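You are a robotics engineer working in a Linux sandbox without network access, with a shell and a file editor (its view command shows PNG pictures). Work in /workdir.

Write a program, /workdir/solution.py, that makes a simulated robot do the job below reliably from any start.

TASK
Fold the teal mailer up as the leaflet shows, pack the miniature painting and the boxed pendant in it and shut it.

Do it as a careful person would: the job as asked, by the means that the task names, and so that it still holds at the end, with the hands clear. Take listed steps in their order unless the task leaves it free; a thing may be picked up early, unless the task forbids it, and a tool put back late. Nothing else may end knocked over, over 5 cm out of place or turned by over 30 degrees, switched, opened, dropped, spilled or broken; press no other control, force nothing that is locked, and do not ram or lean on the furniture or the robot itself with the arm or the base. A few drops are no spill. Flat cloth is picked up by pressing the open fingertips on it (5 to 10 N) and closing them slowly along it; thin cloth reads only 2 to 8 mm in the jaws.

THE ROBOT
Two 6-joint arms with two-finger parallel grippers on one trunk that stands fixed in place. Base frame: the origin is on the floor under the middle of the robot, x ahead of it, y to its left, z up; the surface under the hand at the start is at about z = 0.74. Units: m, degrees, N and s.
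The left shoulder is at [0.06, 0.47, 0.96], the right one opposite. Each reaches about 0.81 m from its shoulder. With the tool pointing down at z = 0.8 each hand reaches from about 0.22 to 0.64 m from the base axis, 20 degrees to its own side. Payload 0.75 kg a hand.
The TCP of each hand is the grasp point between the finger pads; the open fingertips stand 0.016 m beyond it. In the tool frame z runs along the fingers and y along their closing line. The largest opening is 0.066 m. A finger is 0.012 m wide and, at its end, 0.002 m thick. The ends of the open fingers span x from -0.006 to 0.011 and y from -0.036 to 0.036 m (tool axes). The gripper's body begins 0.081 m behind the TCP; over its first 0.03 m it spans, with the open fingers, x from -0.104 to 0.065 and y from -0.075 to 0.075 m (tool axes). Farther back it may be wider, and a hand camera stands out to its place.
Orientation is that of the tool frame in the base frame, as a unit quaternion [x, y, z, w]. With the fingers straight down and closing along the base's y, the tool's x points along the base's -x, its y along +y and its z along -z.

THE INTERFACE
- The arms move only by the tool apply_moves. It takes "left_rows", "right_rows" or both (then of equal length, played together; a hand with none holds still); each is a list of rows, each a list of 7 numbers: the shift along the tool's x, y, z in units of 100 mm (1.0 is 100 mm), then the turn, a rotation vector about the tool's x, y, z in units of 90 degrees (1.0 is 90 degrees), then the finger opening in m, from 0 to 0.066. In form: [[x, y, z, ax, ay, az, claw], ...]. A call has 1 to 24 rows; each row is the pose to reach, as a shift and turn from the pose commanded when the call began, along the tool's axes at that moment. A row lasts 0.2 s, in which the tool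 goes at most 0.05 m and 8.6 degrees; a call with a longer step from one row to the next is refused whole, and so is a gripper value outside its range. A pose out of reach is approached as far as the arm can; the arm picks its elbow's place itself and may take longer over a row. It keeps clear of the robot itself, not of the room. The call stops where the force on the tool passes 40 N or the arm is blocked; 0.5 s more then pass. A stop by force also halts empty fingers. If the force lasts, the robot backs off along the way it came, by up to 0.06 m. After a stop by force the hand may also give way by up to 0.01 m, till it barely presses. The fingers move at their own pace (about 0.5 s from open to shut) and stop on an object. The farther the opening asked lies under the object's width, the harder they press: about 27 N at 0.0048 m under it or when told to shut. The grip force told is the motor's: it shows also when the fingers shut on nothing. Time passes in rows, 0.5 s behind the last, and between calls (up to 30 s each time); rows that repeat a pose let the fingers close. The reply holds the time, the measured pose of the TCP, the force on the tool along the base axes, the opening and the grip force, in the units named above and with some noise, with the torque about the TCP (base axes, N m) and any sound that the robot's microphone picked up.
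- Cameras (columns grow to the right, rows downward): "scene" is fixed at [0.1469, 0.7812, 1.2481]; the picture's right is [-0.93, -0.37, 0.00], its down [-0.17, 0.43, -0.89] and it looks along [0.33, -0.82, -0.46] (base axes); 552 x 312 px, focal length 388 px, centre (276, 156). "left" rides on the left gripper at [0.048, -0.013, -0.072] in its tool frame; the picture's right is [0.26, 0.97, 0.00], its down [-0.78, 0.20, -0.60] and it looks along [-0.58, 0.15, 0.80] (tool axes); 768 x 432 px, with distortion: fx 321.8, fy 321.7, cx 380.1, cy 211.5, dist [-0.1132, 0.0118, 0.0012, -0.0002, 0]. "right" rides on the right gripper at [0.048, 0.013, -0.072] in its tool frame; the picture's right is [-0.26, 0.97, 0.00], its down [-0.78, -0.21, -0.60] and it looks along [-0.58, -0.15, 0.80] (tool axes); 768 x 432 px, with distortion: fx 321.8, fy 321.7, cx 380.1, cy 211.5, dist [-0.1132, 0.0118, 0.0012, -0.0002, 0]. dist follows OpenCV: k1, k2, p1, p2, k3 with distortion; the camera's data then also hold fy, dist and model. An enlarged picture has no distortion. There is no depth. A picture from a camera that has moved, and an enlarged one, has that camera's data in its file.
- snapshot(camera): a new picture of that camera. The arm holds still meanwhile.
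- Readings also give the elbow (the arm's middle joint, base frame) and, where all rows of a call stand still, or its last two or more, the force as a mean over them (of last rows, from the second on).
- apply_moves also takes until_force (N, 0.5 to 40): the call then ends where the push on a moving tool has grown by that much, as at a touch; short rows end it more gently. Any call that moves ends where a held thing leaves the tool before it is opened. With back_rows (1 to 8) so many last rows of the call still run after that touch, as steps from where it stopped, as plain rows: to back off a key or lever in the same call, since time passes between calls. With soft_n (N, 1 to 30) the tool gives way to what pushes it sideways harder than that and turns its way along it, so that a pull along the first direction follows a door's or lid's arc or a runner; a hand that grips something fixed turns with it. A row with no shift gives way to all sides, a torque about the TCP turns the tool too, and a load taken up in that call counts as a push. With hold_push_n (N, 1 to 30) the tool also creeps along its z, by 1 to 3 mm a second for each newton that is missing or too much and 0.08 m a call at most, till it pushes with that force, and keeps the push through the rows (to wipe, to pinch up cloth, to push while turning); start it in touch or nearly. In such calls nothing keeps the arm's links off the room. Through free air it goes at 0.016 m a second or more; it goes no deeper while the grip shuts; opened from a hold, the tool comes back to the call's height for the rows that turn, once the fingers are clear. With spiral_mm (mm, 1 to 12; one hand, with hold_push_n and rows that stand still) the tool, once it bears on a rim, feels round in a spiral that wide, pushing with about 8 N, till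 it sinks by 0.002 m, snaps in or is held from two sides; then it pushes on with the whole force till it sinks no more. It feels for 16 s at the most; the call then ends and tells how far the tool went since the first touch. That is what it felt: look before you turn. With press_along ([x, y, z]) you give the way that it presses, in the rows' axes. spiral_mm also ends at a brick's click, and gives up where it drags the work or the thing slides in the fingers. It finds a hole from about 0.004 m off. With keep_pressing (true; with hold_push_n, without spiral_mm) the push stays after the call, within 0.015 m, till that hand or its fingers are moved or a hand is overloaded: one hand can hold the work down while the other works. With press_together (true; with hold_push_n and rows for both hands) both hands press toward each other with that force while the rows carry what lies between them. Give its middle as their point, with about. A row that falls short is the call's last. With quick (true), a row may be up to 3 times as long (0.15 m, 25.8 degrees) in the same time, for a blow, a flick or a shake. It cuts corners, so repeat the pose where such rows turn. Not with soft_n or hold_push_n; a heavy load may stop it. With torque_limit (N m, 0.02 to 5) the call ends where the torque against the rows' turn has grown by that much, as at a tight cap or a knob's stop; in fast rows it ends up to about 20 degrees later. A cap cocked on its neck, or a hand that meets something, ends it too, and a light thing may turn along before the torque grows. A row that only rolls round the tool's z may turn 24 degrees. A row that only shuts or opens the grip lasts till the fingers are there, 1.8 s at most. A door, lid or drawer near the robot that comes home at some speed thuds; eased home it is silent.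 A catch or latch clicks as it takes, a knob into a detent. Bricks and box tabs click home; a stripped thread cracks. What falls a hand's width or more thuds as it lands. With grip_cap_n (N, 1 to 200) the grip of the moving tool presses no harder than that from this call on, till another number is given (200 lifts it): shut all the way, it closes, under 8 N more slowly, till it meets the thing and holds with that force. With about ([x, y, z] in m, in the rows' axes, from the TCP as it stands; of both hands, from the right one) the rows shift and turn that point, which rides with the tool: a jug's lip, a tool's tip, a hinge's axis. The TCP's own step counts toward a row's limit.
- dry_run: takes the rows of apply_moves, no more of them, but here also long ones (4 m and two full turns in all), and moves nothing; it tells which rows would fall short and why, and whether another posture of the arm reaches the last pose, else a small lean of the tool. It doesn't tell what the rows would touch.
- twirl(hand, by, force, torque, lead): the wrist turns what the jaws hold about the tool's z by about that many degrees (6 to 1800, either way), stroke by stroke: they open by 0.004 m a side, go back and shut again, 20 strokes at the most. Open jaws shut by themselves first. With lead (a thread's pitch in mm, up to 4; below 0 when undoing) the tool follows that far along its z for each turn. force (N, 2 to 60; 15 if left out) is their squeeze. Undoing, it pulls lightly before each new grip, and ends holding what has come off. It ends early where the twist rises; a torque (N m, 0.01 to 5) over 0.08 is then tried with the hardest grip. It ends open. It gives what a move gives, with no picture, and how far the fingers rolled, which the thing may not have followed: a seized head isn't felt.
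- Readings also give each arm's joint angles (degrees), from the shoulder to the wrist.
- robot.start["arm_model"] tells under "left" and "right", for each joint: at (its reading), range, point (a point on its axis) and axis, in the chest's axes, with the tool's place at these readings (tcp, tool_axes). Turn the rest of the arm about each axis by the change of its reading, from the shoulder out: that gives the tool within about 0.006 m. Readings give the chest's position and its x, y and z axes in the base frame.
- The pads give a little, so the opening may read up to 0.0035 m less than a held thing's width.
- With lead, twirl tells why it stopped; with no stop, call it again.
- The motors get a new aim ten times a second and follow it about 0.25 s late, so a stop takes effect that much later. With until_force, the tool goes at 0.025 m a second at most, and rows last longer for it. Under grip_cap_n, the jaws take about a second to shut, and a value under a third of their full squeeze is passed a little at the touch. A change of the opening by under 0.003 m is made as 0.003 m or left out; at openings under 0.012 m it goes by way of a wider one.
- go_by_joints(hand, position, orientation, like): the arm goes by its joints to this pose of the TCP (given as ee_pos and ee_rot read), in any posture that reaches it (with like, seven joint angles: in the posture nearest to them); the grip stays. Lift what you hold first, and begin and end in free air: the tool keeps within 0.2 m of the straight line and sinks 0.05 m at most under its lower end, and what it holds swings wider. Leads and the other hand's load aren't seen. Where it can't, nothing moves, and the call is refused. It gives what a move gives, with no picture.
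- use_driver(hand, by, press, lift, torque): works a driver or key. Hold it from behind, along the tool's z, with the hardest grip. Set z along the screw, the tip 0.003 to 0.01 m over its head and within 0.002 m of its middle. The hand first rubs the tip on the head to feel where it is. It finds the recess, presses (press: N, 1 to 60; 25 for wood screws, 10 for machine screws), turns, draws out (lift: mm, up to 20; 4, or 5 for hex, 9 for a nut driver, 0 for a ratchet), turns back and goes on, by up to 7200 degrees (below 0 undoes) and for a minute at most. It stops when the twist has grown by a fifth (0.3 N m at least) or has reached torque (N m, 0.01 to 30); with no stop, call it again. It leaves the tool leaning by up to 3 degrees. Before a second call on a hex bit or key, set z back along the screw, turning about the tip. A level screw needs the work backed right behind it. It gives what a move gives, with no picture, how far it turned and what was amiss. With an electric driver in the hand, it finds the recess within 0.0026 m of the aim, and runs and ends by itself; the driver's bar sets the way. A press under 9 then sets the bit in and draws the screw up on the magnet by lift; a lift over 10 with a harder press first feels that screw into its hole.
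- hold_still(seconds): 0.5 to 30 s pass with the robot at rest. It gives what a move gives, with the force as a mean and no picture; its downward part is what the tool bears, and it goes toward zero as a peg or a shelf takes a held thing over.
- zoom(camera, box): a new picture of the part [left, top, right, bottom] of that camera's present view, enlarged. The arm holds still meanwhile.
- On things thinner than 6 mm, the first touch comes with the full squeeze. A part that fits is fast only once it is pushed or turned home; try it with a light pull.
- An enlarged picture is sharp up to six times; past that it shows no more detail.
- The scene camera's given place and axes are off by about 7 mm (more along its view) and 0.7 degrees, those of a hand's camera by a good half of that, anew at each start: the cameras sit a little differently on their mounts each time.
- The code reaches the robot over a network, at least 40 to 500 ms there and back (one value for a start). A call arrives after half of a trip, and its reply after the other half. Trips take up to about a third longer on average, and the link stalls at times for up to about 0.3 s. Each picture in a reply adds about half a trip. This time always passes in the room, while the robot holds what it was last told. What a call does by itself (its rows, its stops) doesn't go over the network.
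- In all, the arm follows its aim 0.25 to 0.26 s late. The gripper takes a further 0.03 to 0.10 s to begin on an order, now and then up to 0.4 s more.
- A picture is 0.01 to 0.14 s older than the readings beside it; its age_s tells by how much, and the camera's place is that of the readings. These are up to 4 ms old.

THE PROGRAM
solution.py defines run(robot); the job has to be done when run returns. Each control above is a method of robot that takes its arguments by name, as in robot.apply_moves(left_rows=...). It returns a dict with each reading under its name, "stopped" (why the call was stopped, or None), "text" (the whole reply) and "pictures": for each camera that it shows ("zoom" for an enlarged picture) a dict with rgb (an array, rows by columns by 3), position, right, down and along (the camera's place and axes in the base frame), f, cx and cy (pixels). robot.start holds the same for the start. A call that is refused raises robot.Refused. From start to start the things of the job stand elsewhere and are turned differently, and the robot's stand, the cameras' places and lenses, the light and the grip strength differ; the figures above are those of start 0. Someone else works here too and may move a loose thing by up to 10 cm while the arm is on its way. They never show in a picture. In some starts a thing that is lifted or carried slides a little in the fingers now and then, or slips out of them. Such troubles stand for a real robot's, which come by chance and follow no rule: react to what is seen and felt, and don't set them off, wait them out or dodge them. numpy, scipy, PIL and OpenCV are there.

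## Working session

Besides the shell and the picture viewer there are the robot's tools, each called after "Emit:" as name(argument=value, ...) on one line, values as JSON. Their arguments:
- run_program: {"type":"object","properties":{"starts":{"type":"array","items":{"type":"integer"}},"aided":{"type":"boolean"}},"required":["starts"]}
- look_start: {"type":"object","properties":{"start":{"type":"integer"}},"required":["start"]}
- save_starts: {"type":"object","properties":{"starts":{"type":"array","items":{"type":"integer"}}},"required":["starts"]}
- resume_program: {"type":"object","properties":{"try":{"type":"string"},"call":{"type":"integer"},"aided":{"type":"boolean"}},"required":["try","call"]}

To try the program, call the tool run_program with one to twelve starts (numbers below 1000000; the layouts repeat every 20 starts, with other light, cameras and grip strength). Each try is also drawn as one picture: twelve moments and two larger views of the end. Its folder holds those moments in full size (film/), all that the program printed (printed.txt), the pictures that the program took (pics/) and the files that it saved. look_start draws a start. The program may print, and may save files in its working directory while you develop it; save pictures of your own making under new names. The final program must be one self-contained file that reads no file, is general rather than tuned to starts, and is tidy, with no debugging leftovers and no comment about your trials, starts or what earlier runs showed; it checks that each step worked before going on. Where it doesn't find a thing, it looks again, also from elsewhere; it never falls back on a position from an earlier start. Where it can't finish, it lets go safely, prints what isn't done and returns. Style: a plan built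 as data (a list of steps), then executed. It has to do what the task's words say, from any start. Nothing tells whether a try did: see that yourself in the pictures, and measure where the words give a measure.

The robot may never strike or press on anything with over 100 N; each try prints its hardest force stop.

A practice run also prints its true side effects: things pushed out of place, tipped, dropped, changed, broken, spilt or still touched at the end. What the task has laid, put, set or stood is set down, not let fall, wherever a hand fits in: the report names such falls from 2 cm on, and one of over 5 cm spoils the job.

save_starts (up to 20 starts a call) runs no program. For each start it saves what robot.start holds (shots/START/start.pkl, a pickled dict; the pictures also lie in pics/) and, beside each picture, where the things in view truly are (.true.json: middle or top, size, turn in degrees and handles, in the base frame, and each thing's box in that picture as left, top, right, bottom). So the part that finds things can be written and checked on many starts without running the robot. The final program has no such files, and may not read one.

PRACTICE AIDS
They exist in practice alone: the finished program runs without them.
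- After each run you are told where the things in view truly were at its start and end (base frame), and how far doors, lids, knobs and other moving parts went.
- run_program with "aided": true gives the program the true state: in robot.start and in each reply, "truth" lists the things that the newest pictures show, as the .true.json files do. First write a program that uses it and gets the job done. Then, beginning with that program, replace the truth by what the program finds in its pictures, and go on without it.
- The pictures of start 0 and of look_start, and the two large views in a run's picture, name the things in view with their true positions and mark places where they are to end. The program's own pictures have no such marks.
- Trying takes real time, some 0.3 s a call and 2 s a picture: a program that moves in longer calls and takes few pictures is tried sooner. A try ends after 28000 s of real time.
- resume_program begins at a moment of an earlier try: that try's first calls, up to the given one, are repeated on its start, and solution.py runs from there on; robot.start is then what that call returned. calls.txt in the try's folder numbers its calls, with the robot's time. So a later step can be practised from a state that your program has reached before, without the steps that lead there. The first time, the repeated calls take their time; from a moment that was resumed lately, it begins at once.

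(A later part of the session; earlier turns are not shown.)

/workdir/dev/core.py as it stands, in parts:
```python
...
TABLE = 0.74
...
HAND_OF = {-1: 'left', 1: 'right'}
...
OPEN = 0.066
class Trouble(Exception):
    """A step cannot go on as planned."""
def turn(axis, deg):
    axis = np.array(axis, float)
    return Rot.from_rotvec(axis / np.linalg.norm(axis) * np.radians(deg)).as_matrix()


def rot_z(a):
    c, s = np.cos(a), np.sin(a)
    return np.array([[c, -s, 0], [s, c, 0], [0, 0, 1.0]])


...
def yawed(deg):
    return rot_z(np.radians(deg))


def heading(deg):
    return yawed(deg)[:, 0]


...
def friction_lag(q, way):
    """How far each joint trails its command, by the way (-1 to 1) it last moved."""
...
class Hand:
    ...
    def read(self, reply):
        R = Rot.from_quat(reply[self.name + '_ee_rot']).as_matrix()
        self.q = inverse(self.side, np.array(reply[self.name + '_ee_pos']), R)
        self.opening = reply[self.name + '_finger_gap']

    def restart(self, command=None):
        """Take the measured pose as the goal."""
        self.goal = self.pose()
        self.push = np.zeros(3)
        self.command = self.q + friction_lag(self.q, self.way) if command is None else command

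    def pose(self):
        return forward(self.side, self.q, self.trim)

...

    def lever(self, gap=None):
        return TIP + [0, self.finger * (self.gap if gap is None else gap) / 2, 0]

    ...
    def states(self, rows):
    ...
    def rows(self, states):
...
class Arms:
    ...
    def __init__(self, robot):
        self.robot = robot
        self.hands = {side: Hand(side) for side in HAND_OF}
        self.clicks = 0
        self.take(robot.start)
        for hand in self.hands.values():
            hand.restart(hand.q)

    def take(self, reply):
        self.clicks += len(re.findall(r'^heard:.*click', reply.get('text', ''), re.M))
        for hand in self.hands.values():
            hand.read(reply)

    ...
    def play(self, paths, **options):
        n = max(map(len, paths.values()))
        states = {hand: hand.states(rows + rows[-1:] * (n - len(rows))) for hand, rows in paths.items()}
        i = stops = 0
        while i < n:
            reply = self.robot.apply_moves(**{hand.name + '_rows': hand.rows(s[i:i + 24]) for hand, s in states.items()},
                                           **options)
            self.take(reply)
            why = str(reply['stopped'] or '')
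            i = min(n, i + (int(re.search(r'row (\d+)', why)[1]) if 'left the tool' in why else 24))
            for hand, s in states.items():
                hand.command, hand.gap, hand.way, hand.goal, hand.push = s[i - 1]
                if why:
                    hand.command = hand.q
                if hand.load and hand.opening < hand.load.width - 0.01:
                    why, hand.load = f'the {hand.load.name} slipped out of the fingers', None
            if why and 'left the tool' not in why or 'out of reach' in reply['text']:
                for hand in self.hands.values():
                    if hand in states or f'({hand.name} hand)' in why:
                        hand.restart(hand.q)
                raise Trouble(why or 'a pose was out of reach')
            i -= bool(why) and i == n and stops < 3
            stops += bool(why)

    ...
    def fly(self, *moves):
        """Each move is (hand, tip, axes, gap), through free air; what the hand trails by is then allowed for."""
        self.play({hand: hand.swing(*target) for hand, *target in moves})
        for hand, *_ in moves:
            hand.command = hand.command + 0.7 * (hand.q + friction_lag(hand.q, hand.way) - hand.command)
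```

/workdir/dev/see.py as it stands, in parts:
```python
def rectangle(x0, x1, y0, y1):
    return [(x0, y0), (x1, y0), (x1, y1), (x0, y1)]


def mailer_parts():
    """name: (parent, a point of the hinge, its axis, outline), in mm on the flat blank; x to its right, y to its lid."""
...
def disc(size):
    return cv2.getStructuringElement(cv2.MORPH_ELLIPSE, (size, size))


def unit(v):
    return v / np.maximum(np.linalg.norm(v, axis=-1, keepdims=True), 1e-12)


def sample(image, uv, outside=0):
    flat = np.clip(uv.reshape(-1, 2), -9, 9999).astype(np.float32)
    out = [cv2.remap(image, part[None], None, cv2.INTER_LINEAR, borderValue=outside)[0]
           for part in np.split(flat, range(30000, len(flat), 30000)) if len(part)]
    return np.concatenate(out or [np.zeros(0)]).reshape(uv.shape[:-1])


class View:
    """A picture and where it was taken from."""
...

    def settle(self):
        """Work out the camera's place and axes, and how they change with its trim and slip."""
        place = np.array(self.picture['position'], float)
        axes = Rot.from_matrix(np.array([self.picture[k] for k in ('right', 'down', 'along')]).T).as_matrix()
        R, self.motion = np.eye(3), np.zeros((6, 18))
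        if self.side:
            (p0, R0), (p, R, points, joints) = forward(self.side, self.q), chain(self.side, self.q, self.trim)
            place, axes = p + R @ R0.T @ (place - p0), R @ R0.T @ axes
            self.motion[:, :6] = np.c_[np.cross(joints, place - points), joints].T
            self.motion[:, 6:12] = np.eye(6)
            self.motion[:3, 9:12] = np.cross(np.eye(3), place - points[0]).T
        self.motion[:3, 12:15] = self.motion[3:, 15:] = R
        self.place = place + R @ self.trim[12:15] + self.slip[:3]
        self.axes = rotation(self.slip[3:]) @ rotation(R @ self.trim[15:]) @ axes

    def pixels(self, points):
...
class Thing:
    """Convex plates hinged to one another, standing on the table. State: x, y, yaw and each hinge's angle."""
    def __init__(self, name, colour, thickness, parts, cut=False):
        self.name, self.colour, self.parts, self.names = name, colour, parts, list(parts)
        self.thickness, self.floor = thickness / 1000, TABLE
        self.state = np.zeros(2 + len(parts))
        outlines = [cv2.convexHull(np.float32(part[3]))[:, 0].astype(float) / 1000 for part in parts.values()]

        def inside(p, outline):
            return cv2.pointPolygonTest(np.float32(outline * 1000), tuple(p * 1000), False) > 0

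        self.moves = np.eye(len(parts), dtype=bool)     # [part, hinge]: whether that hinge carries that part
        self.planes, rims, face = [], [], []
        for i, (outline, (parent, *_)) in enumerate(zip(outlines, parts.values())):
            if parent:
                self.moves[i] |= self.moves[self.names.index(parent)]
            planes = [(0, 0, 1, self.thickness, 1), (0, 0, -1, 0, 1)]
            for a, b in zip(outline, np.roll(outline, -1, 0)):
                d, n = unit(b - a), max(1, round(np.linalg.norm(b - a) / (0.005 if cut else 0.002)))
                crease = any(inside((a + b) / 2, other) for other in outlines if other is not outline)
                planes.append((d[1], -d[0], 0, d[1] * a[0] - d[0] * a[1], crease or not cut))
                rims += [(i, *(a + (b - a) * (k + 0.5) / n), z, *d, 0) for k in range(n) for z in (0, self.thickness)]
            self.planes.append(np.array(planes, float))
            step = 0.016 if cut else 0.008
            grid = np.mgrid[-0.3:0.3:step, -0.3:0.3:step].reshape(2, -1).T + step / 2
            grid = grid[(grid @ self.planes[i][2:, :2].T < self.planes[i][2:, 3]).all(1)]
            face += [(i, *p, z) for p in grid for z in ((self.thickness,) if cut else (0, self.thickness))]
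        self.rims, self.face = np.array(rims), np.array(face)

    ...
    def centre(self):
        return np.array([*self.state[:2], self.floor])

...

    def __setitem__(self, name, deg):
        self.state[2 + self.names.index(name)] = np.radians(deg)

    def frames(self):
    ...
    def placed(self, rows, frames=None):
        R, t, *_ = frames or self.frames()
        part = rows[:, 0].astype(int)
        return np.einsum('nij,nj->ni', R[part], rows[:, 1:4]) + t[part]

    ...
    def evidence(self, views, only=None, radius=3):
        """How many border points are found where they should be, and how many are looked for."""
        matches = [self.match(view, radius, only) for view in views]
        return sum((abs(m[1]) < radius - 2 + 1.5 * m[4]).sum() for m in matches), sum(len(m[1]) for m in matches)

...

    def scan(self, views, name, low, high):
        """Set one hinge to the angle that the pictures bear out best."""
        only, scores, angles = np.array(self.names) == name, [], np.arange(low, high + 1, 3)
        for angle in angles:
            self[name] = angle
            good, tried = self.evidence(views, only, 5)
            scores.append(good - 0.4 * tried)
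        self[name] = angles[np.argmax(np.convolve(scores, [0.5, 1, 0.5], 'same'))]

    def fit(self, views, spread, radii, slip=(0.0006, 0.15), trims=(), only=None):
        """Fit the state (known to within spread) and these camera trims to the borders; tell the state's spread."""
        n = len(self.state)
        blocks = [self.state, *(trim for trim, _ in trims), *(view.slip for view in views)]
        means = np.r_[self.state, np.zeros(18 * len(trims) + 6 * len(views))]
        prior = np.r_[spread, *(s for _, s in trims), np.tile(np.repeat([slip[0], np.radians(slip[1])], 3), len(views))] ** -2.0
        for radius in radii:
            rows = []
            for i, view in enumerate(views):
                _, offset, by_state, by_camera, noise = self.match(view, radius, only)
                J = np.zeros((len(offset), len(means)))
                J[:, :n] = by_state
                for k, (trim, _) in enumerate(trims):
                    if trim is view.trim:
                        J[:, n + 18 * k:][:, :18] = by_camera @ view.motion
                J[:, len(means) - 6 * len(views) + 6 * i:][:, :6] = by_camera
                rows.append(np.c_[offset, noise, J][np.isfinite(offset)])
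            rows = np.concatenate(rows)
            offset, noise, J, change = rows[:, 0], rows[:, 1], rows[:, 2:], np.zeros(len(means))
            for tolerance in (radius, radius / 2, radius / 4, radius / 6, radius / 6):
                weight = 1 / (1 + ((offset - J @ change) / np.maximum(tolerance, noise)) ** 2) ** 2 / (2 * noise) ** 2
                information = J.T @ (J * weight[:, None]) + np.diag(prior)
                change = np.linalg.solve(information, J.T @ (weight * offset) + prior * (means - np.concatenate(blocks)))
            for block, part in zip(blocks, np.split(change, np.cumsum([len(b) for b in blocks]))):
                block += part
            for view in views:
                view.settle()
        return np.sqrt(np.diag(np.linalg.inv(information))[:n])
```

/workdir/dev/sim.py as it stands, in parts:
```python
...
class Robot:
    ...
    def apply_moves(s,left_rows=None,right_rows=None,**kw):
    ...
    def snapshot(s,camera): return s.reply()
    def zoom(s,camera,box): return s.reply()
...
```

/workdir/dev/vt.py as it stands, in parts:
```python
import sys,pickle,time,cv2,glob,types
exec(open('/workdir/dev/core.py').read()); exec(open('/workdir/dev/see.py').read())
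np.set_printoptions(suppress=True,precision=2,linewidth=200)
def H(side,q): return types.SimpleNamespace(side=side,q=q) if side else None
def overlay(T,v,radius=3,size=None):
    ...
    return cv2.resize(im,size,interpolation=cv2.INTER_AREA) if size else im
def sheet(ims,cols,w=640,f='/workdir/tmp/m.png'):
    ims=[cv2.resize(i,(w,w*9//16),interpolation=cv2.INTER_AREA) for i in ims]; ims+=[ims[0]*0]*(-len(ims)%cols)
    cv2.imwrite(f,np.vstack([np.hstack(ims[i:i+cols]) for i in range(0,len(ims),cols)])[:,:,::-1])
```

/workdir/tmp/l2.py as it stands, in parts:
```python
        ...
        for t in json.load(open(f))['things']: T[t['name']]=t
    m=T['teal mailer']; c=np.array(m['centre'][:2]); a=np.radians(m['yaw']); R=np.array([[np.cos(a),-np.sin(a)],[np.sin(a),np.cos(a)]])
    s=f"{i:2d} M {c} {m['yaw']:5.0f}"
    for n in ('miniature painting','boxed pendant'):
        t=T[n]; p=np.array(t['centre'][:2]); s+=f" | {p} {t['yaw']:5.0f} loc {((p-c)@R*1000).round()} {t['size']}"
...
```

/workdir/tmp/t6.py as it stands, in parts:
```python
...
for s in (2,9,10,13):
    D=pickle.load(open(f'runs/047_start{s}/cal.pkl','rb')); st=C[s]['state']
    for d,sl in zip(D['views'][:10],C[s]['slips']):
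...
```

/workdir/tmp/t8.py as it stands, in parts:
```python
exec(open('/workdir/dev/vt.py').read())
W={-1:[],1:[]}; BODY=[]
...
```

```bash
cd /workdir && python3 - <<'E'
import re
s=open('dev/core.py').read()
s=s.replace("""    def restart(self, command=None):
        \"\"\"Take the measured pose as the goal.\"\"\"
        self.goal = self.pose()
        self.push = np.zeros(3)
        self.command = self.q + friction_lag(self.q, self.way) if command is None else command
""","""    def restart(self, command):
        \"\"\"Take the measured pose as the goal.\"\"\"
        self.goal, self.push, self.command = self.pose(), np.zeros(3), command
""")
s=s.replace("""        for hand in self.hands.values():
            hand.read(reply)
""","""        for hand in self.hands.values():
            if hand.name + '_ee_pos' in reply:
                hand.read(reply)
        return reply
""")
s=s.replace("""            reply = self.robot.apply_moves(**{hand.name + '_rows': hand.rows(s[i:i + 24]) for hand, s in states.items()},
                                           **options)
            self.take(reply)
""","""            rows = {hand.name + '_rows': hand.rows(s[i:i + 24]) for hand, s in states.items()}
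            reply = self.take(self.robot.apply_moves(**rows, **options))
""")
s=s.replace("""    def lever(self, gap=None):""","""    def lead_with(self, R, way):
        \"\"\"Refer goals to the fingertip that lies this way at these axes.\"\"\"
        self.finger = int(np.sign(R[:, 1] @ way))

    def lever(self, gap=None):""")
open('dev/core.py','w').write(s)
s=open('dev/see.py').read()
a=s.index("    def scan(self"); b=s.index("    def fit(self")
s=s[:a]+'''    def carried(self, hinges):
        return self.moves[:, [self.names.index(name) for name in hinges]].any(1)

    def scan(self, views, hinges, low, high, only):
        """Set these hinges to the angle that the pictures bear out best; in doubt, near what they have."""
        scores, angles, expected = [], np.arange(low, high + 1, 3 / len(hinges)), self[hinges[0]]
        for angle in angles:
            self.bend(hinges, angle)
            good, tried = self.evidence(views, only, 5)
            scores.append(good - 0.4 * tried - 0.03 * abs(angle - expected))
        self.bend(hinges, angles[np.argmax(np.convolve(np.pad(scores, 1, 'edge'), [0.5, 1, 0.5], 'valid'))])

'''+s[b:]
s=s.replace('''    def __setitem__(self, name, deg):
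        self.state[2 + self.names.index(name)] = np.radians(deg)
''','''    def bend(self, hinges, deg):
        self.state[[2 + self.names.index(name) for name in hinges]] = np.radians(deg)

    def point(self, name, x, y):
        """Where this point (mm on the flat blank) of that part's underside is."""
        return self.placed(np.array([[self.names.index(name), x / 1000, y / 1000, 0]]))[0]
''')
s=s.replace('''        self.thickness, self.floor = thickness / 1000, TABLE
''','''        self.thickness, self.floor = thickness / 1000, TABLE
''')
s+='''

class Item(Thing):
    """A small flat box, to be gripped across its width."""

    def __init__(self, name, colour, width, length, height):
        outline = rectangle(-width / 2, width / 2, -length / 2, length / 2)
        super().__init__(name, colour, height, {'body': (None, None, None, outline)})
        self.width, self.radius = width / 1000, np.hypot(width, length) / 2000
        self.symmetry = 90 if width == length else 180
'''
open('dev/see.py','w').write(s)
E
cat > dev/bench.py <<'E'


ARM_SPREAD = np.r_[np.radians([2, 1, 1, 3.5, 2, 2]), np.repeat([0.004, 0.005, 0.004, 0.007], 3)]
SCENE_SPREAD = np.r_[np.full(12, 1e-4), np.repeat([0.008, 0.012], 3)]
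# For the right hand: fingertip (x, distance to its side, height), the camera's heading, where to and how far it leans.
SURVEY_POSES = [((0.32, 0.14, 0.17), 15, 270, 0), ((0.32, 0.15, 0.10), 0, 270, 45), ((0.35, 0.19, 0.10), 75, 345, 45),
                ((0.42, 0.19, 0.14), 165, 180, 45), ((0.46, 0.23, 0.17), 195, 255, 45), ((0.33, 0.33, 0.17), 0, 0, 0)]
LOOKOUTS = [(0.32, 0.20, 0.17), (0.28, 0.21, 0.12), (0.38, 0.24, 0.20)]
ITEM_LOOKOUTS = [(0.30, 0.28, 0.20), (0.30, 0.42, 0.20), (0.42, 0.34, 0.20)]
CELL, CORNER = 0.004, np.array([0.1, -0.62])


def beside(hand, x, y, z):
    return np.array([x, -hand.side * y, TABLE + z])


def leaning(camera, toward, by):
    """Tool axes: fingers down, the camera at this heading, then the whole leant over."""
    return turn(heading(toward + 90), by) @ yawed(camera) @ np.diag([1, -1, -1.0])


def facing(tip, target):
    """Tool axes at which the camera sees the target clear of the fingers."""
    back = tip - target
    toward = np.degrees(np.arctan2(back[1], back[0]))
    return leaning(toward, toward, np.degrees(np.arccos(unit(back)[2])) - 6)


class Frame:
    """The mailer's axes for one hand, in mm and degrees: x toward that hand's side, y toward the lid."""

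    def __init__(self, mailer, side):
        self.mailer, self.side = mailer, side

    @property
    def axes(self):
        return yawed(self.mailer.yaw) * [self.side, 1, 1]

    def along(self, *vector):
        return self.axes @ np.ravel(vector)

    def at(self, *point):
        return self.mailer.centre + self.along(*point) / 1000

    def local(self, point):
        return self.axes.T @ (point - self.mailer.centre) * 1000

    def lean(self, toward, by, camera):
        return self.axes @ leaning(camera, toward, by) * [1, self.side, 1]

    def tool(self, line, back, aside, camera):
        """Closing along this heading, leant back toward it and aside (+90), the camera on that side (1) or not (-1)."""
        return (self.axes @ yawed(line) @ turn([0, 1, 0], back) @ turn([1, 0, 0], -aside) @ leaning(90 * camera, 0, 0)
                * [1, self.side, 1])


class Bench(Arms):
    """The arms, and what the cameras tell of the things before them."""

    def __init__(self, robot):
        super().__init__(robot)
        self.mailer = Thing('mailer', teal, 3, mailer_parts(), cut=True)
        self.items = {item.name: item for item in (Item('miniature painting', purple, 51, 76, 17),
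                                                   Item('boxed pendant', pink, 52, 52, 18))}
        for hand in self.hands.values():
            hand.box = Frame(self.mailer, hand.side)
        self.scene_trim = np.zeros(18)
        self.overview = View(robot.start['pictures']['scene'], self.scene_trim)
        self.watching = set()   # hands that wait at a lookout
        self.loose = set()      # hinges that may drift
        self.doubts = {}        # hinges that have been worked: the range in which their angle now lies
        self.fresh = False      # whether nothing has moved since the last look

    def play(self, paths, **options):
        self.watching -= set(paths)
        self.fresh = False
        super().play(paths, **options)

    def withdraw(self, *hands, lookout=0):
        moves = []
        for hand in hands:
            hand.finger, hand.squeeze = 0, 0.0
            tip = beside(hand, *LOOKOUTS[lookout])
            moves.append((hand, tip, facing(tip, self.mailer.centre * [1, 0.5, 1] + [0.02, 0, 0.03]), OPEN))
        if moves:
            self.fly(*moves)
        self.watching |= set(hands)

    def hand_view(self, hand):
        return View(self.take(self.robot.snapshot(camera=hand.name))['pictures'][hand.name], hand.trim, hand)

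    def scene_view(self, thing, margin):
        """The scene camera's picture, enlarged round this thing."""
        uv = self.overview.pixels(thing.placed(thing.rims))
        pad = margin * self.overview.f / np.linalg.norm(thing.centre - self.overview.place)
        size = np.array(self.overview.rgb.shape[:0:-1])
        low = np.clip(uv.min(0) - pad, 0, size - 50)
        box = [int(v) for v in (*low, *np.clip(uv.max(0) + pad, low + 50, size))]
        return View(self.take(self.robot.zoom(camera='scene', box=box))['pictures']['zoom'], self.scene_trim)

    def find_blank(self, views):
        blank = self.mailer
        blank.state[:3] = 0.4, 0, -np.pi / 2
        blank.search(views, 0.24, 0.03, 180, 12)
        blank.search(views[:1], 0.04, 0.008, 12, 3)
        blank.fit(views[:1], self.spread(), (10, 5, 3))
        good, tried = blank.evidence(views[:1])
        return good > 0.5 * tried > 30

    def calibrate(self, views):
        """Learn the arms' and cameras' errors from pictures of the flat blank; tell whether they all agree."""
        blank, known = self.mailer, self.mailer.state.copy()
        trims = [(hand.trim, ARM_SPREAD) for hand in self.hands.values()] + [(self.scene_trim, SCENE_SPREAD)]

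        def agrees(view):
            good, tried = blank.evidence([view])
            return good > 0.7 * tried > 30

        for view in views:
            blank.search([view], 0.056, 0.008, 12, 3)
            angle, seen_at = known[2] - blank.state[2], blank.centre
            blank.state[:] = known
            view.slip[:] = *(blank.centre + rot_z(angle) @ (view.place - seen_at) - view.place), 0, 0, angle
            view.settle()
            blank.fit([view], np.full(len(known), 1e-4), (30, 20, 12, 6, 3), (0.03, 4))
        clear = [view for view in views if agrees(view)]
        if len(clear) < 7:
            return False
        blank.fit(clear, self.spread(), (4, 4), (0.005, 1), trims)
        blank.fit(clear, self.spread(), (4, 3), (0.0005, 0.15), trims)
        for view in views:
            view.settle(None if view in clear else 0)
        blank.fit(views, self.spread(), (8, 4, 3), (0.0005, 0.15), trims)
        self.overview.settle(0)
        sound = [view.side for view in views if agrees(view) and np.linalg.norm(view.slip[:3]) < 0.003]
        return 0 in sound and min(sound.count(side) for side in HAND_OF) >= 4

    def map_table(self, views):
        """Find the table's near edge, and for each place on it how far the bare top goes on."""
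        grid = np.dstack([*(np.mgrid[:175, :310] * CELL + CORNER[:, None, None]), np.full((175, 310), TABLE)])
        covered = np.zeros(grid.shape[:2], np.uint8)
        for thing in (self.mailer, *self.items.values()):
            cells = ((thing.placed(thing.face)[:, :2] - CORNER) / CELL).round().astype(int)
            covered[tuple(np.clip(cells, 0, [174, 309]).T)] = 1
        covered = cv2.dilate(covered, disc(9)) > 0
        near = ~covered & (np.linalg.norm(grid - self.mailer.centre - [0.05, 0, 0], axis=2) < 0.25)
        bare, seen = 0, 1e-6
        for view in views:
            uv = view.pixels(grid)
            r, g, b = (sample(channel, uv) for channel in view.rgb)
            shown = sample(1 - np.float32(view.machine), uv) > 0.99
            if (shown & near).sum() > 300:
                warmth = (r - b) / (r + g + b + 1)
                weight = shown / ((grid - view.place) ** 2).sum(2)
                bare, seen = bare + weight * (warmth > 0.55 * np.median(warmth[shown & near])), seen + weight
        blocked = cv2.morphologyEx(np.uint8((bare < 0.45 * seen) & ~covered), cv2.MORPH_OPEN, np.ones((3, 3)))
        _, labels, stats, _ = cv2.connectedComponentsWithStats(blocked)
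        blocked = (labels > 0) & (stats[labels, cv2.CC_STAT_AREA] > 300)
        self.edge = CORNER[0] + CELL * np.median(blocked[:, 80:230].argmin(0))
        blocked[grid[..., 0] < self.edge + 0.05] = False
        self.room = cv2.distanceTransform(np.uint8(~blocked), cv2.DIST_L2, 5) * CELL

    def room_at(self, points):
        return sample(self.room, ((points[..., :2] - CORNER) / CELL)[..., ::-1])

    def spread(self):
        return np.r_[0.02, 0.02, 0.1, [0.07 if name in self.loose else 0.003 for name in self.mailer.names[1:]]]

    def doubt(self, hinges, expected, low, high):
        """Note that these hinges are about to be worked."""
        self.mailer.bend(hinges, expected)
        self.doubts[tuple(hinges)] = low, high
        self.loose |= set(hinges)

    def read_mailer(self, views):
        """Bring the mailer's state into line with these pictures, if they show it."""
        mailer, before, slip = self.mailer, self.mailer.state.copy(), (0.001, 0.2)
        open_hinges = [name for hinges in self.doubts for name in hinges]
        sure = ~mailer.carried(open_hinges)
        for search in (None, (0.024, 0.004, 8, 2), (0.13, 0.01, 40, 5)):
            if search:
                mailer.search(views, *search)
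            mailer.fit(views, self.spread(), (12, 6, 3), slip, only=sure)
            good, tried = mailer.evidence(views, sure)
            if good > 0.6 * tried > 25:
                break
            mailer.state[:] = before
            for view in views:
                view.settle(0)
        else:
            return False
        for hinges in sorted(self.doubts, key=lambda names: mailer.names.index(names[0])):
            open_hinges = [name for name in open_hinges if name not in hinges]
            mailer.scan(views, hinges, *self.doubts[hinges], mailer.carried(hinges) & ~mailer.carried(open_hinges))
        mailer.fit(views, self.spread(), (6, 3), slip)
        self.doubts = {}
        return True

    def look(self):
        """Find the mailer and its angles anew, from other lookouts too if need be."""
        for lookout in range(len(LOOKOUTS)):
            if self.fresh:
                return
            watchers = [hand for hand in self.hands.values() if hand in self.watching]
            if lookout:
                self.withdraw(*watchers, lookout=lookout)
            views = [self.scene_view(self.mailer, 0.12 if lookout else 0.04), *map(self.hand_view, watchers)]
            self.fresh = self.read_mailer(views)
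        if not self.fresh:
            raise Trouble('the mailer cannot be made out')

    def read_item(self, item, views, reach):
        """Find the item within this reach of where it was, on the table or in the mailer."""
        before = item.state.copy()
        item.search(views, reach, 0.012, item.symmetry / 2, 30)
        item.search(views, 0.012, 0.003, 24, 6)
        inside = (abs(self.hands[1].box.local(item.centre)[:2]) < [85, 52]).all()
        item.floor = TABLE + self.mailer.thickness * inside
        item.fit(views, [0.01, 0.01, 0.2], (16, 8, 4), (0.001, 0.2))
        good, tried = item.evidence(views, radius=4)
        if good > 0.45 * tried > 15:
            return True
        item.state[:] = before
        return False

    def find(self, item):
        """Look for the item where it was, then all over the table from several places."""
        if self.read_item(item, [self.scene_view(item, 0.12)], 0.12):
            return
        views, free = [], list(self.watching)
        for place in ITEM_LOOKOUTS:
            self.fly(*[(hand, beside(hand, *place), leaning(180, 0, 0), OPEN) for hand in free])
            views += map(self.hand_view, free)
            found = self.find_anywhere(item, views)
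            if found:
                break
        self.withdraw(*free)
        if not found:
            raise Trouble(f'the {item.name} cannot be found')

    def find_anywhere(self, item, views):
        for y in sorted((0.36, 0, -0.36), key=lambda y: abs(y - item.state[1])):
            item.state[:2] = 0.39, y
            if self.read_item(item, views, 0.204):
                return True
        return False
E
python3 - <<'E'
s=open('/workdir/dev/see.py').read()
s=s.replace('''    def settle(self):
        """Work out the camera's place and axes, and how they change with its trim and slip."""
''','''    def settle(self, slip=None):
        """Work out the camera's place and axes, and how they change with its trim and slip."""
        if slip is not None:
            self.slip[:] = slip
''')
open('/workdir/dev/see.py','w').write(s)
E
cat > tmp/t9.py <<'E'
exec(open('/workdir/dev/vt.py').read()); exec(open('/workdir/dev/bench.py').read())
ims=[]; maps=[]
for s in map(int,sys.argv[1:]):
    D=pickle.load(open(f'runs/047_start{s}/cal.pkl','rb')); st=D['start']; t0=time.process_time()
    J=Bench(types.SimpleNamespace(start=st)); M=J.mailer; T=D['views'][-1]['truth']
    V0=[J.overview]+[View(st['pictures'][h.name],h.trim,h) for h in J.hands.values()]
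    ok=J.find_blank(V0)
    V=[View(d['pic'],J.hands[d['side']].trim if d['side'] else J.scene_trim,H(d['side'],d.get('q'))) for d in D['views']]
    ok2=J.calibrate(V); t1=time.process_time()
    for v in V0: v.settle(0)
    g=(M.centre[:2]-T['teal mailer']['centre'][:2])*1000
    print(s,ok,ok2,g,[f'{a}/{b}' for a,b in(M.evidence([v]) for v in V+V0)],np.array([np.linalg.norm(v.slip[:3]) for v in V]).max().round(4),round(t1-t0,1))
    W=[V[-2],V[10],V[11]]
    for it in J.items.values():
        t1=time.process_time(); ok=J.find_anywhere(it,W); t=T[it.name]
        print('  ',it.name,ok,(it.centre[:2]-t['centre'][:2])*1000,((it.yaw-t['yaw']+45)%90-45).round(1),[f'{a}/{b}' for a,b in(it.evidence([v],radius=4) for v in W)],round(time.process_time()-t1,1))
        v=W[1] if it.centre[1]>0 else W[2]
        for v in (v,W[0]):
            u=v.pixels(it.centre).astype(int); r=int(.06*v.f/np.linalg.norm(it.centre-v.place)); o=np.pad(overlay(it,v,4),((r,r),(r,r),(0,0))); ims.append(cv2.resize(o[max(0,u[1]):u[1]+2*r,max(0,u[0]):u[0]+2*r] if 0<=u[1]<len(o)-2*r else o,(200,200)))
    J.map_table(V+V0); print('   edge',J.edge)
    m=np.uint8(np.clip(J.room*2500,0,150)+100*(J.room>0))[...,None].repeat(3,2)
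    for th in (M,*J.items.values()):
        for c in ((th.placed(th.rims)[:,:2]-CORNER)/CELL).round().astype(int): m[max(0,c[0]),c[1]]=(255,0,0)
    m[int((J.edge-.1)/CELL)]=(0,0,255); maps.append(cv2.resize(m[::-1,::-1],(400,200)))
n=len(maps); cv2.imwrite('tmp/m.png',np.vstack([np.hstack(ims[4*i:4*i+4]+[maps[i]]) for i in range(n)])[...,::-1])
E
python3 tmp/t9.py 2 4 9 10 13 17
```

```text
2 True True [ 0.38 -0.98] ['184/198', '144/147', '165/188', '168/172', '182/195', '148/156', '119/127', '137/141', '224/234', '232/239', '25/28', '23/23', '234/240', '207/216', '272/279', '128/137', '178/189'] 0.0003 3.5
   miniature painting True [ 0.31 -1.  ] -0.6 ['97/106', '66/97', '0/0'] 0.5
   boxed pendant False [  99. -174.] -10.0 ['0/104', '0/0', '0/130'] 0.3
   edge 0.20800000000000002
4 True True [5.63 0.18] ['182/193', '170/179', '188/200', '184/189', '169/173', '240/243', '167/181', '168/175', '226/238', '305/311', '24/25', '33/33', '287/297', '285/296', '317/328', '148/165', '175/184'] 0.0003 3.3
   miniature painting True [5.73 0.91] -0.1 ['122/148', '63/93', '0/0'] 0.3
   boxed pendant True [6.56 1.63] -0.7 ['104/105', '0/0', '5/34'] 0.1
   edge 0.192
9 True True [ 2.6  -7.06] ['183/195', '183/199', '181/192', '171/182', '182/192', '80/85', '173/180', '160/171', '244/247', '150/156', '18/18', '130/141', '326/363', '293/319', '327/361', '252/277', '147/161'] 0.0002 3.0
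   miniature painting True [ 23.08 -14.11] -1.5 ['20/69', '40/44', '0/0'] 0.1
   boxed pendant True [-0.55 -7.7 ] -1.0 ['73/77', '0/0', '71/73'] 0.2
   edge 0.256
10 True True [ 7.77 -0.02] ['168/174', '189/201', '133/135', '158/164', '224/227', '170/174', '183/188', '173/182', '248/253', '225/230', '53/53', '52/52', '246/256', '254/262', '243/251', '228/234', '184/194'] 0.0002 3.1
   miniature painting True [6.6  0.06] -0.2 ['141/151', '77/107', '0/0'] 0.3
   boxed pendant True [ 9.61 -0.59] -0.7 ['71/74', '0/0', '17/33'] 0.2
   edge 0.2
13 True True [ 2.85 -0.95] ['168/171', '176/183', '203/206', '159/161', '156/162', '145/151', '166/168', '163/163', '228/236', '194/201', '31/31', '24/24', '209/214', '225/230', '251/258', '170/174', '112/116'] 0.0002 2.9
   miniature painting True [ 4.6  -0.85] -0.3 ['0/0', '34/43', '0/0'] 0.3
   boxed pendant True [ 1.53 -0.48] -0.6 ['60/61', '0/0', '0/0'] 0.2
   edge 0.21200000000000002
17 True True [3.38 0.95] ['264/270', '176/179', '194/202', '250/259', '76/82', '123/127', '174/184', '218/223', '149/158', '194/201', '240/247', '6/6', '308/317', '299/304', '307/318', '342/360', '160/168'] 0.0002 3.0
   miniature painting True [6.46 1.47] 0.1 ['120/130', '112/155', '0/0'] 0.3
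   boxed pendant True [1.6  7.93] -0.2 ['102/104', '0/0', '0/0'] 0.1
   edge 0.30000000000000004
```

View /workdir/tmp/m.png

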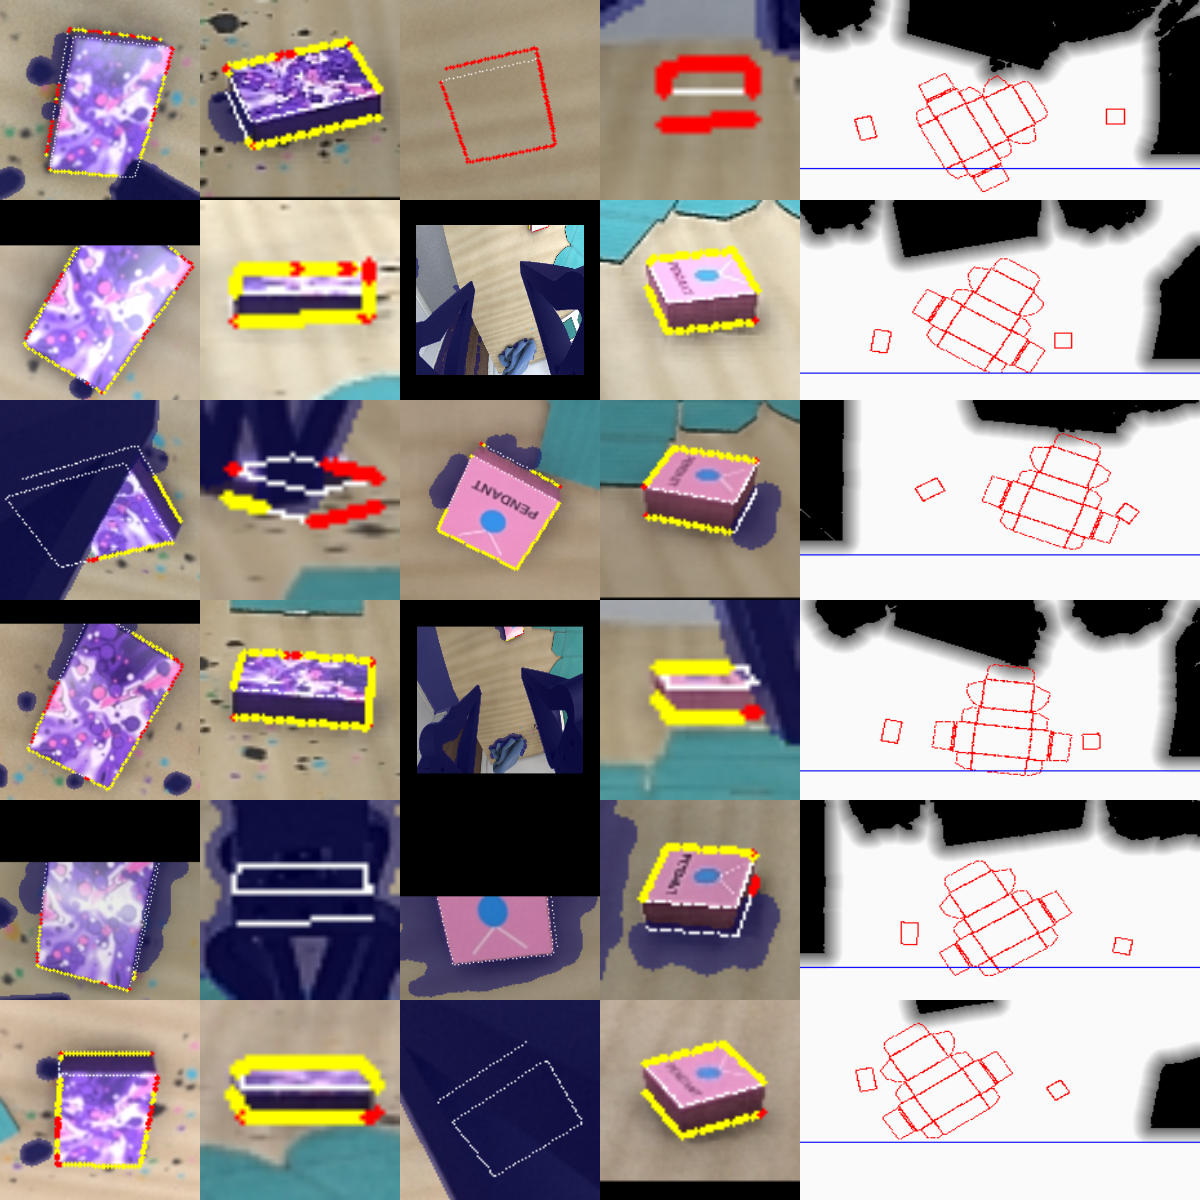

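```bash
cd /workdir && cat > tmp/t10.py <<'E'
exec(open('/workdir/dev/vt.py').read())
for i in range(20):
    s=pickle.load(open(f'shots/{i}/start.pkl','rb')); o=f'{i:2d}'
    for c in('left','right','scene'):
        v=View(s['pictures'][c],np.zeros(18)); r,g,b=v.rgb; w=(r-b)/(r+b+1); m=cv2.erode(np.uint8(v.machine),disc(9))>0
        dark=m&(g<75)
        P=np.dstack([*np.mgrid[.3:.55:.005,-.4:.4:.005],np.full((50,160),.74)]); uv=v.pixels(P); W=sample(w,uv); G=sample(g,uv); k=(W>.03)&(G>80)&(sample(g-b,uv)>5)
        o+=f' | {np.percentile(w[dark],[2,50,98])} g{np.median(g[m]):3.0f} wood {np.percentile(W[k],[5,50]) if k.sum() else 0} g{np.median(G[k]):.0f}'
    print(o)
E
python3 tmp/t10.py
```

```text
Traceback (most recent call last):
  File "/workdir/tmp/t10.py", line 7, in <module>
    P=np.dstack([*np.mgrid[.3:.55:.005,-.4:.4:.005],np.full((50,160),.74)]); uv=v.pixels(P); W=sample(w,uv); G=sample(g,uv); k=(W>.03)&(G>80)&(sample(g-b,uv)>5)
ValueError: all the input array dimensions except for the concatenation axis must match exactly, but along dimension 0, the array at index 0 has size 51 and the array at index 2 has size 50
```

```bash
cd /workdir && sed -i 's/np.mgrid\[.3:.55:.005,-.4:.4:.005\]/np.mgrid[.3:.55:50j,-.4:.4:160j]/' tmp/t10.py && python3 tmp/t10.py
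```

```text
 0 | [-0.1  -0.05  0.01] g 37 wood [0.09 0.11] g163 | [-0.14 -0.04  0.14] g 36 wood [0.12 0.14] g146 | [-0.06 -0.04  0.11] g 61 wood [0.1  0.14] g160
 1 | [-0.09 -0.06 -0.01] g 55 wood [0.07 0.1 ] g192 | [-0.09 -0.07  0.13] g 46 wood [0.08 0.1 ] g153 | [-0.13 -0.08 -0.03] g 53 wood [0.06 0.09] g183
 2 | [-0.12 -0.06  0.02] g 38 wood [0.08 0.11] g156 | [-0.1  -0.05  0.13] g 36 wood [0.1  0.14] g149 | [-0.1  -0.05  0.11] g 64 wood [0.09 0.13] g144
 3 | [-0.07 -0.01  0.05] g 37 wood [0.11 0.13] g161 | [-0.03  0.03  0.13] g 44 wood [0.15 0.17] g156 | [-0.03 -0.01  0.06] g 74 wood [0.11 0.15] g174
 4 | [-0.08 -0.03  0.04] g 44 wood [0.08 0.11] g175 | [-0.06 -0.02  0.04] g 60 wood [0.06 0.11] g213 | [-0.07 -0.05 -0.  ] g 60 wood [0.06 0.09] g208
 5 | [-0.07 -0.04  0.03] g 42 wood [0.1  0.12] g168 | [-0.06  0.01  0.13] g 40 wood [0.14 0.16] g158 | [-0.14  0.03  0.12] g 61 wood [0.13 0.17] g148
 6 | [-0.03  0.02  0.08] g 39 wood [0.13 0.16] g155 | [-0.01  0.04  0.11] g 42 wood [0.15 0.18] g166 | [-0.05 -0.02  0.11] g 70 wood [0.1  0.14] g153
 7 | [-0.08 -0.04 -0.01] g 45 wood [0.1  0.12] g160 | [-0.01  0.02  0.14] g 46 wood [0.16 0.18] g169 | [-0.06 -0.04  0.02] g 58 wood [0.12 0.14] g165
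 8 | [-0.02  0.04  0.1 ] g 37 wood [0.15 0.18] g146 | [-0.02  0.02  0.1 ] g 43 wood [0.14 0.17] g164 | [-0.    0.02  0.08] g 70 wood [0.12 0.16] g181
 9 | [-0.09 -0.04  0.01] g 43 wood [0.09 0.11] g162 | [-0.04 -0.    0.07] g 37 wood [0.12 0.15] g141 | [-0.04 -0.02  0.03] g 61 wood [0.1  0.12] g152
10 | [-0.03  0.01  0.07] g 40 wood [0.14 0.16] g150 | [-0.03  0.02  0.1 ] g 41 wood [0.14 0.16] g165 | [-0.05 -0.02  0.14] g 58 wood [0.11 0.14] g160
11 | [-0.05 -0.01  0.05] g 50 wood [0.1  0.13] g183 | [-0.01  0.03  0.09] g 46 wood [0.13 0.15] g168 | [-0.03 -0.    0.1 ] g 58 wood [0.12 0.16] g150
12 | [-0.02  0.05  0.11] g 34 wood [0.16 0.19] g145 | [-0.05 -0.01  0.09] g 41 wood [0.14 0.16] g155 | [-0.06 -0.04  0.08] g 73 wood [0.1  0.13] g166
13 | [-0.07 -0.01  0.05] g 36 wood [0.09 0.13] g153 | [-0.11 -0.01  0.14] g 41 wood [0.11 0.13] g155 | [-0.07 -0.02  0.13] g 59 wood [0.08 0.12] g145
14 | [-0.08 -0.02  0.04] g 42 wood [0.1  0.13] g166 | [0.   0.04 0.1 ] g 51 wood [0.15 0.18] g189 | [-0.02  0.    0.09] g 74 wood [0.12 0.16] g166
15 | [-0.03  0.01  0.07] g 38 wood [0.14 0.16] g159 | [-0.01  0.05  0.13] g 46 wood [0.17 0.19] g195 | [-0.02  0.01  0.08] g 77 wood [0.13 0.17] g178
16 | [-0.05  0.02  0.09] g 41 wood [0.12 0.14] g148 | [-0.05 -0.    0.15] g 44 wood [0.1  0.13] g151 | [-0.02  0.02  0.08] g 70 wood [0.12 0.15] g163
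17 | [-0.05 -0.02  0.01] g 55 wood [0.1  0.13] g197 | [-0.06 -0.03  0.06] g 50 wood [0.1  0.12] g181 | [-0.08 -0.03  0.03] g 45 wood [0.07 0.1 ] g169
18 | [-0.04 -0.01  0.05] g 48 wood [0.11 0.13] g178 | [-0.04  0.01  0.1 ] g 49 wood [0.13 0.15] g178 | [-0.02 -0.01  0.13] g 66 wood [0.12 0.16] g156
19 | [-0.04  0.02  0.08] g 36 wood [0.13 0.15] g162 | [-0.06  0.01  0.14] g 45 wood [0.12 0.14] g169 | [-0.17  0.02  0.24] g 47 wood [0.11 0.16] g175
```

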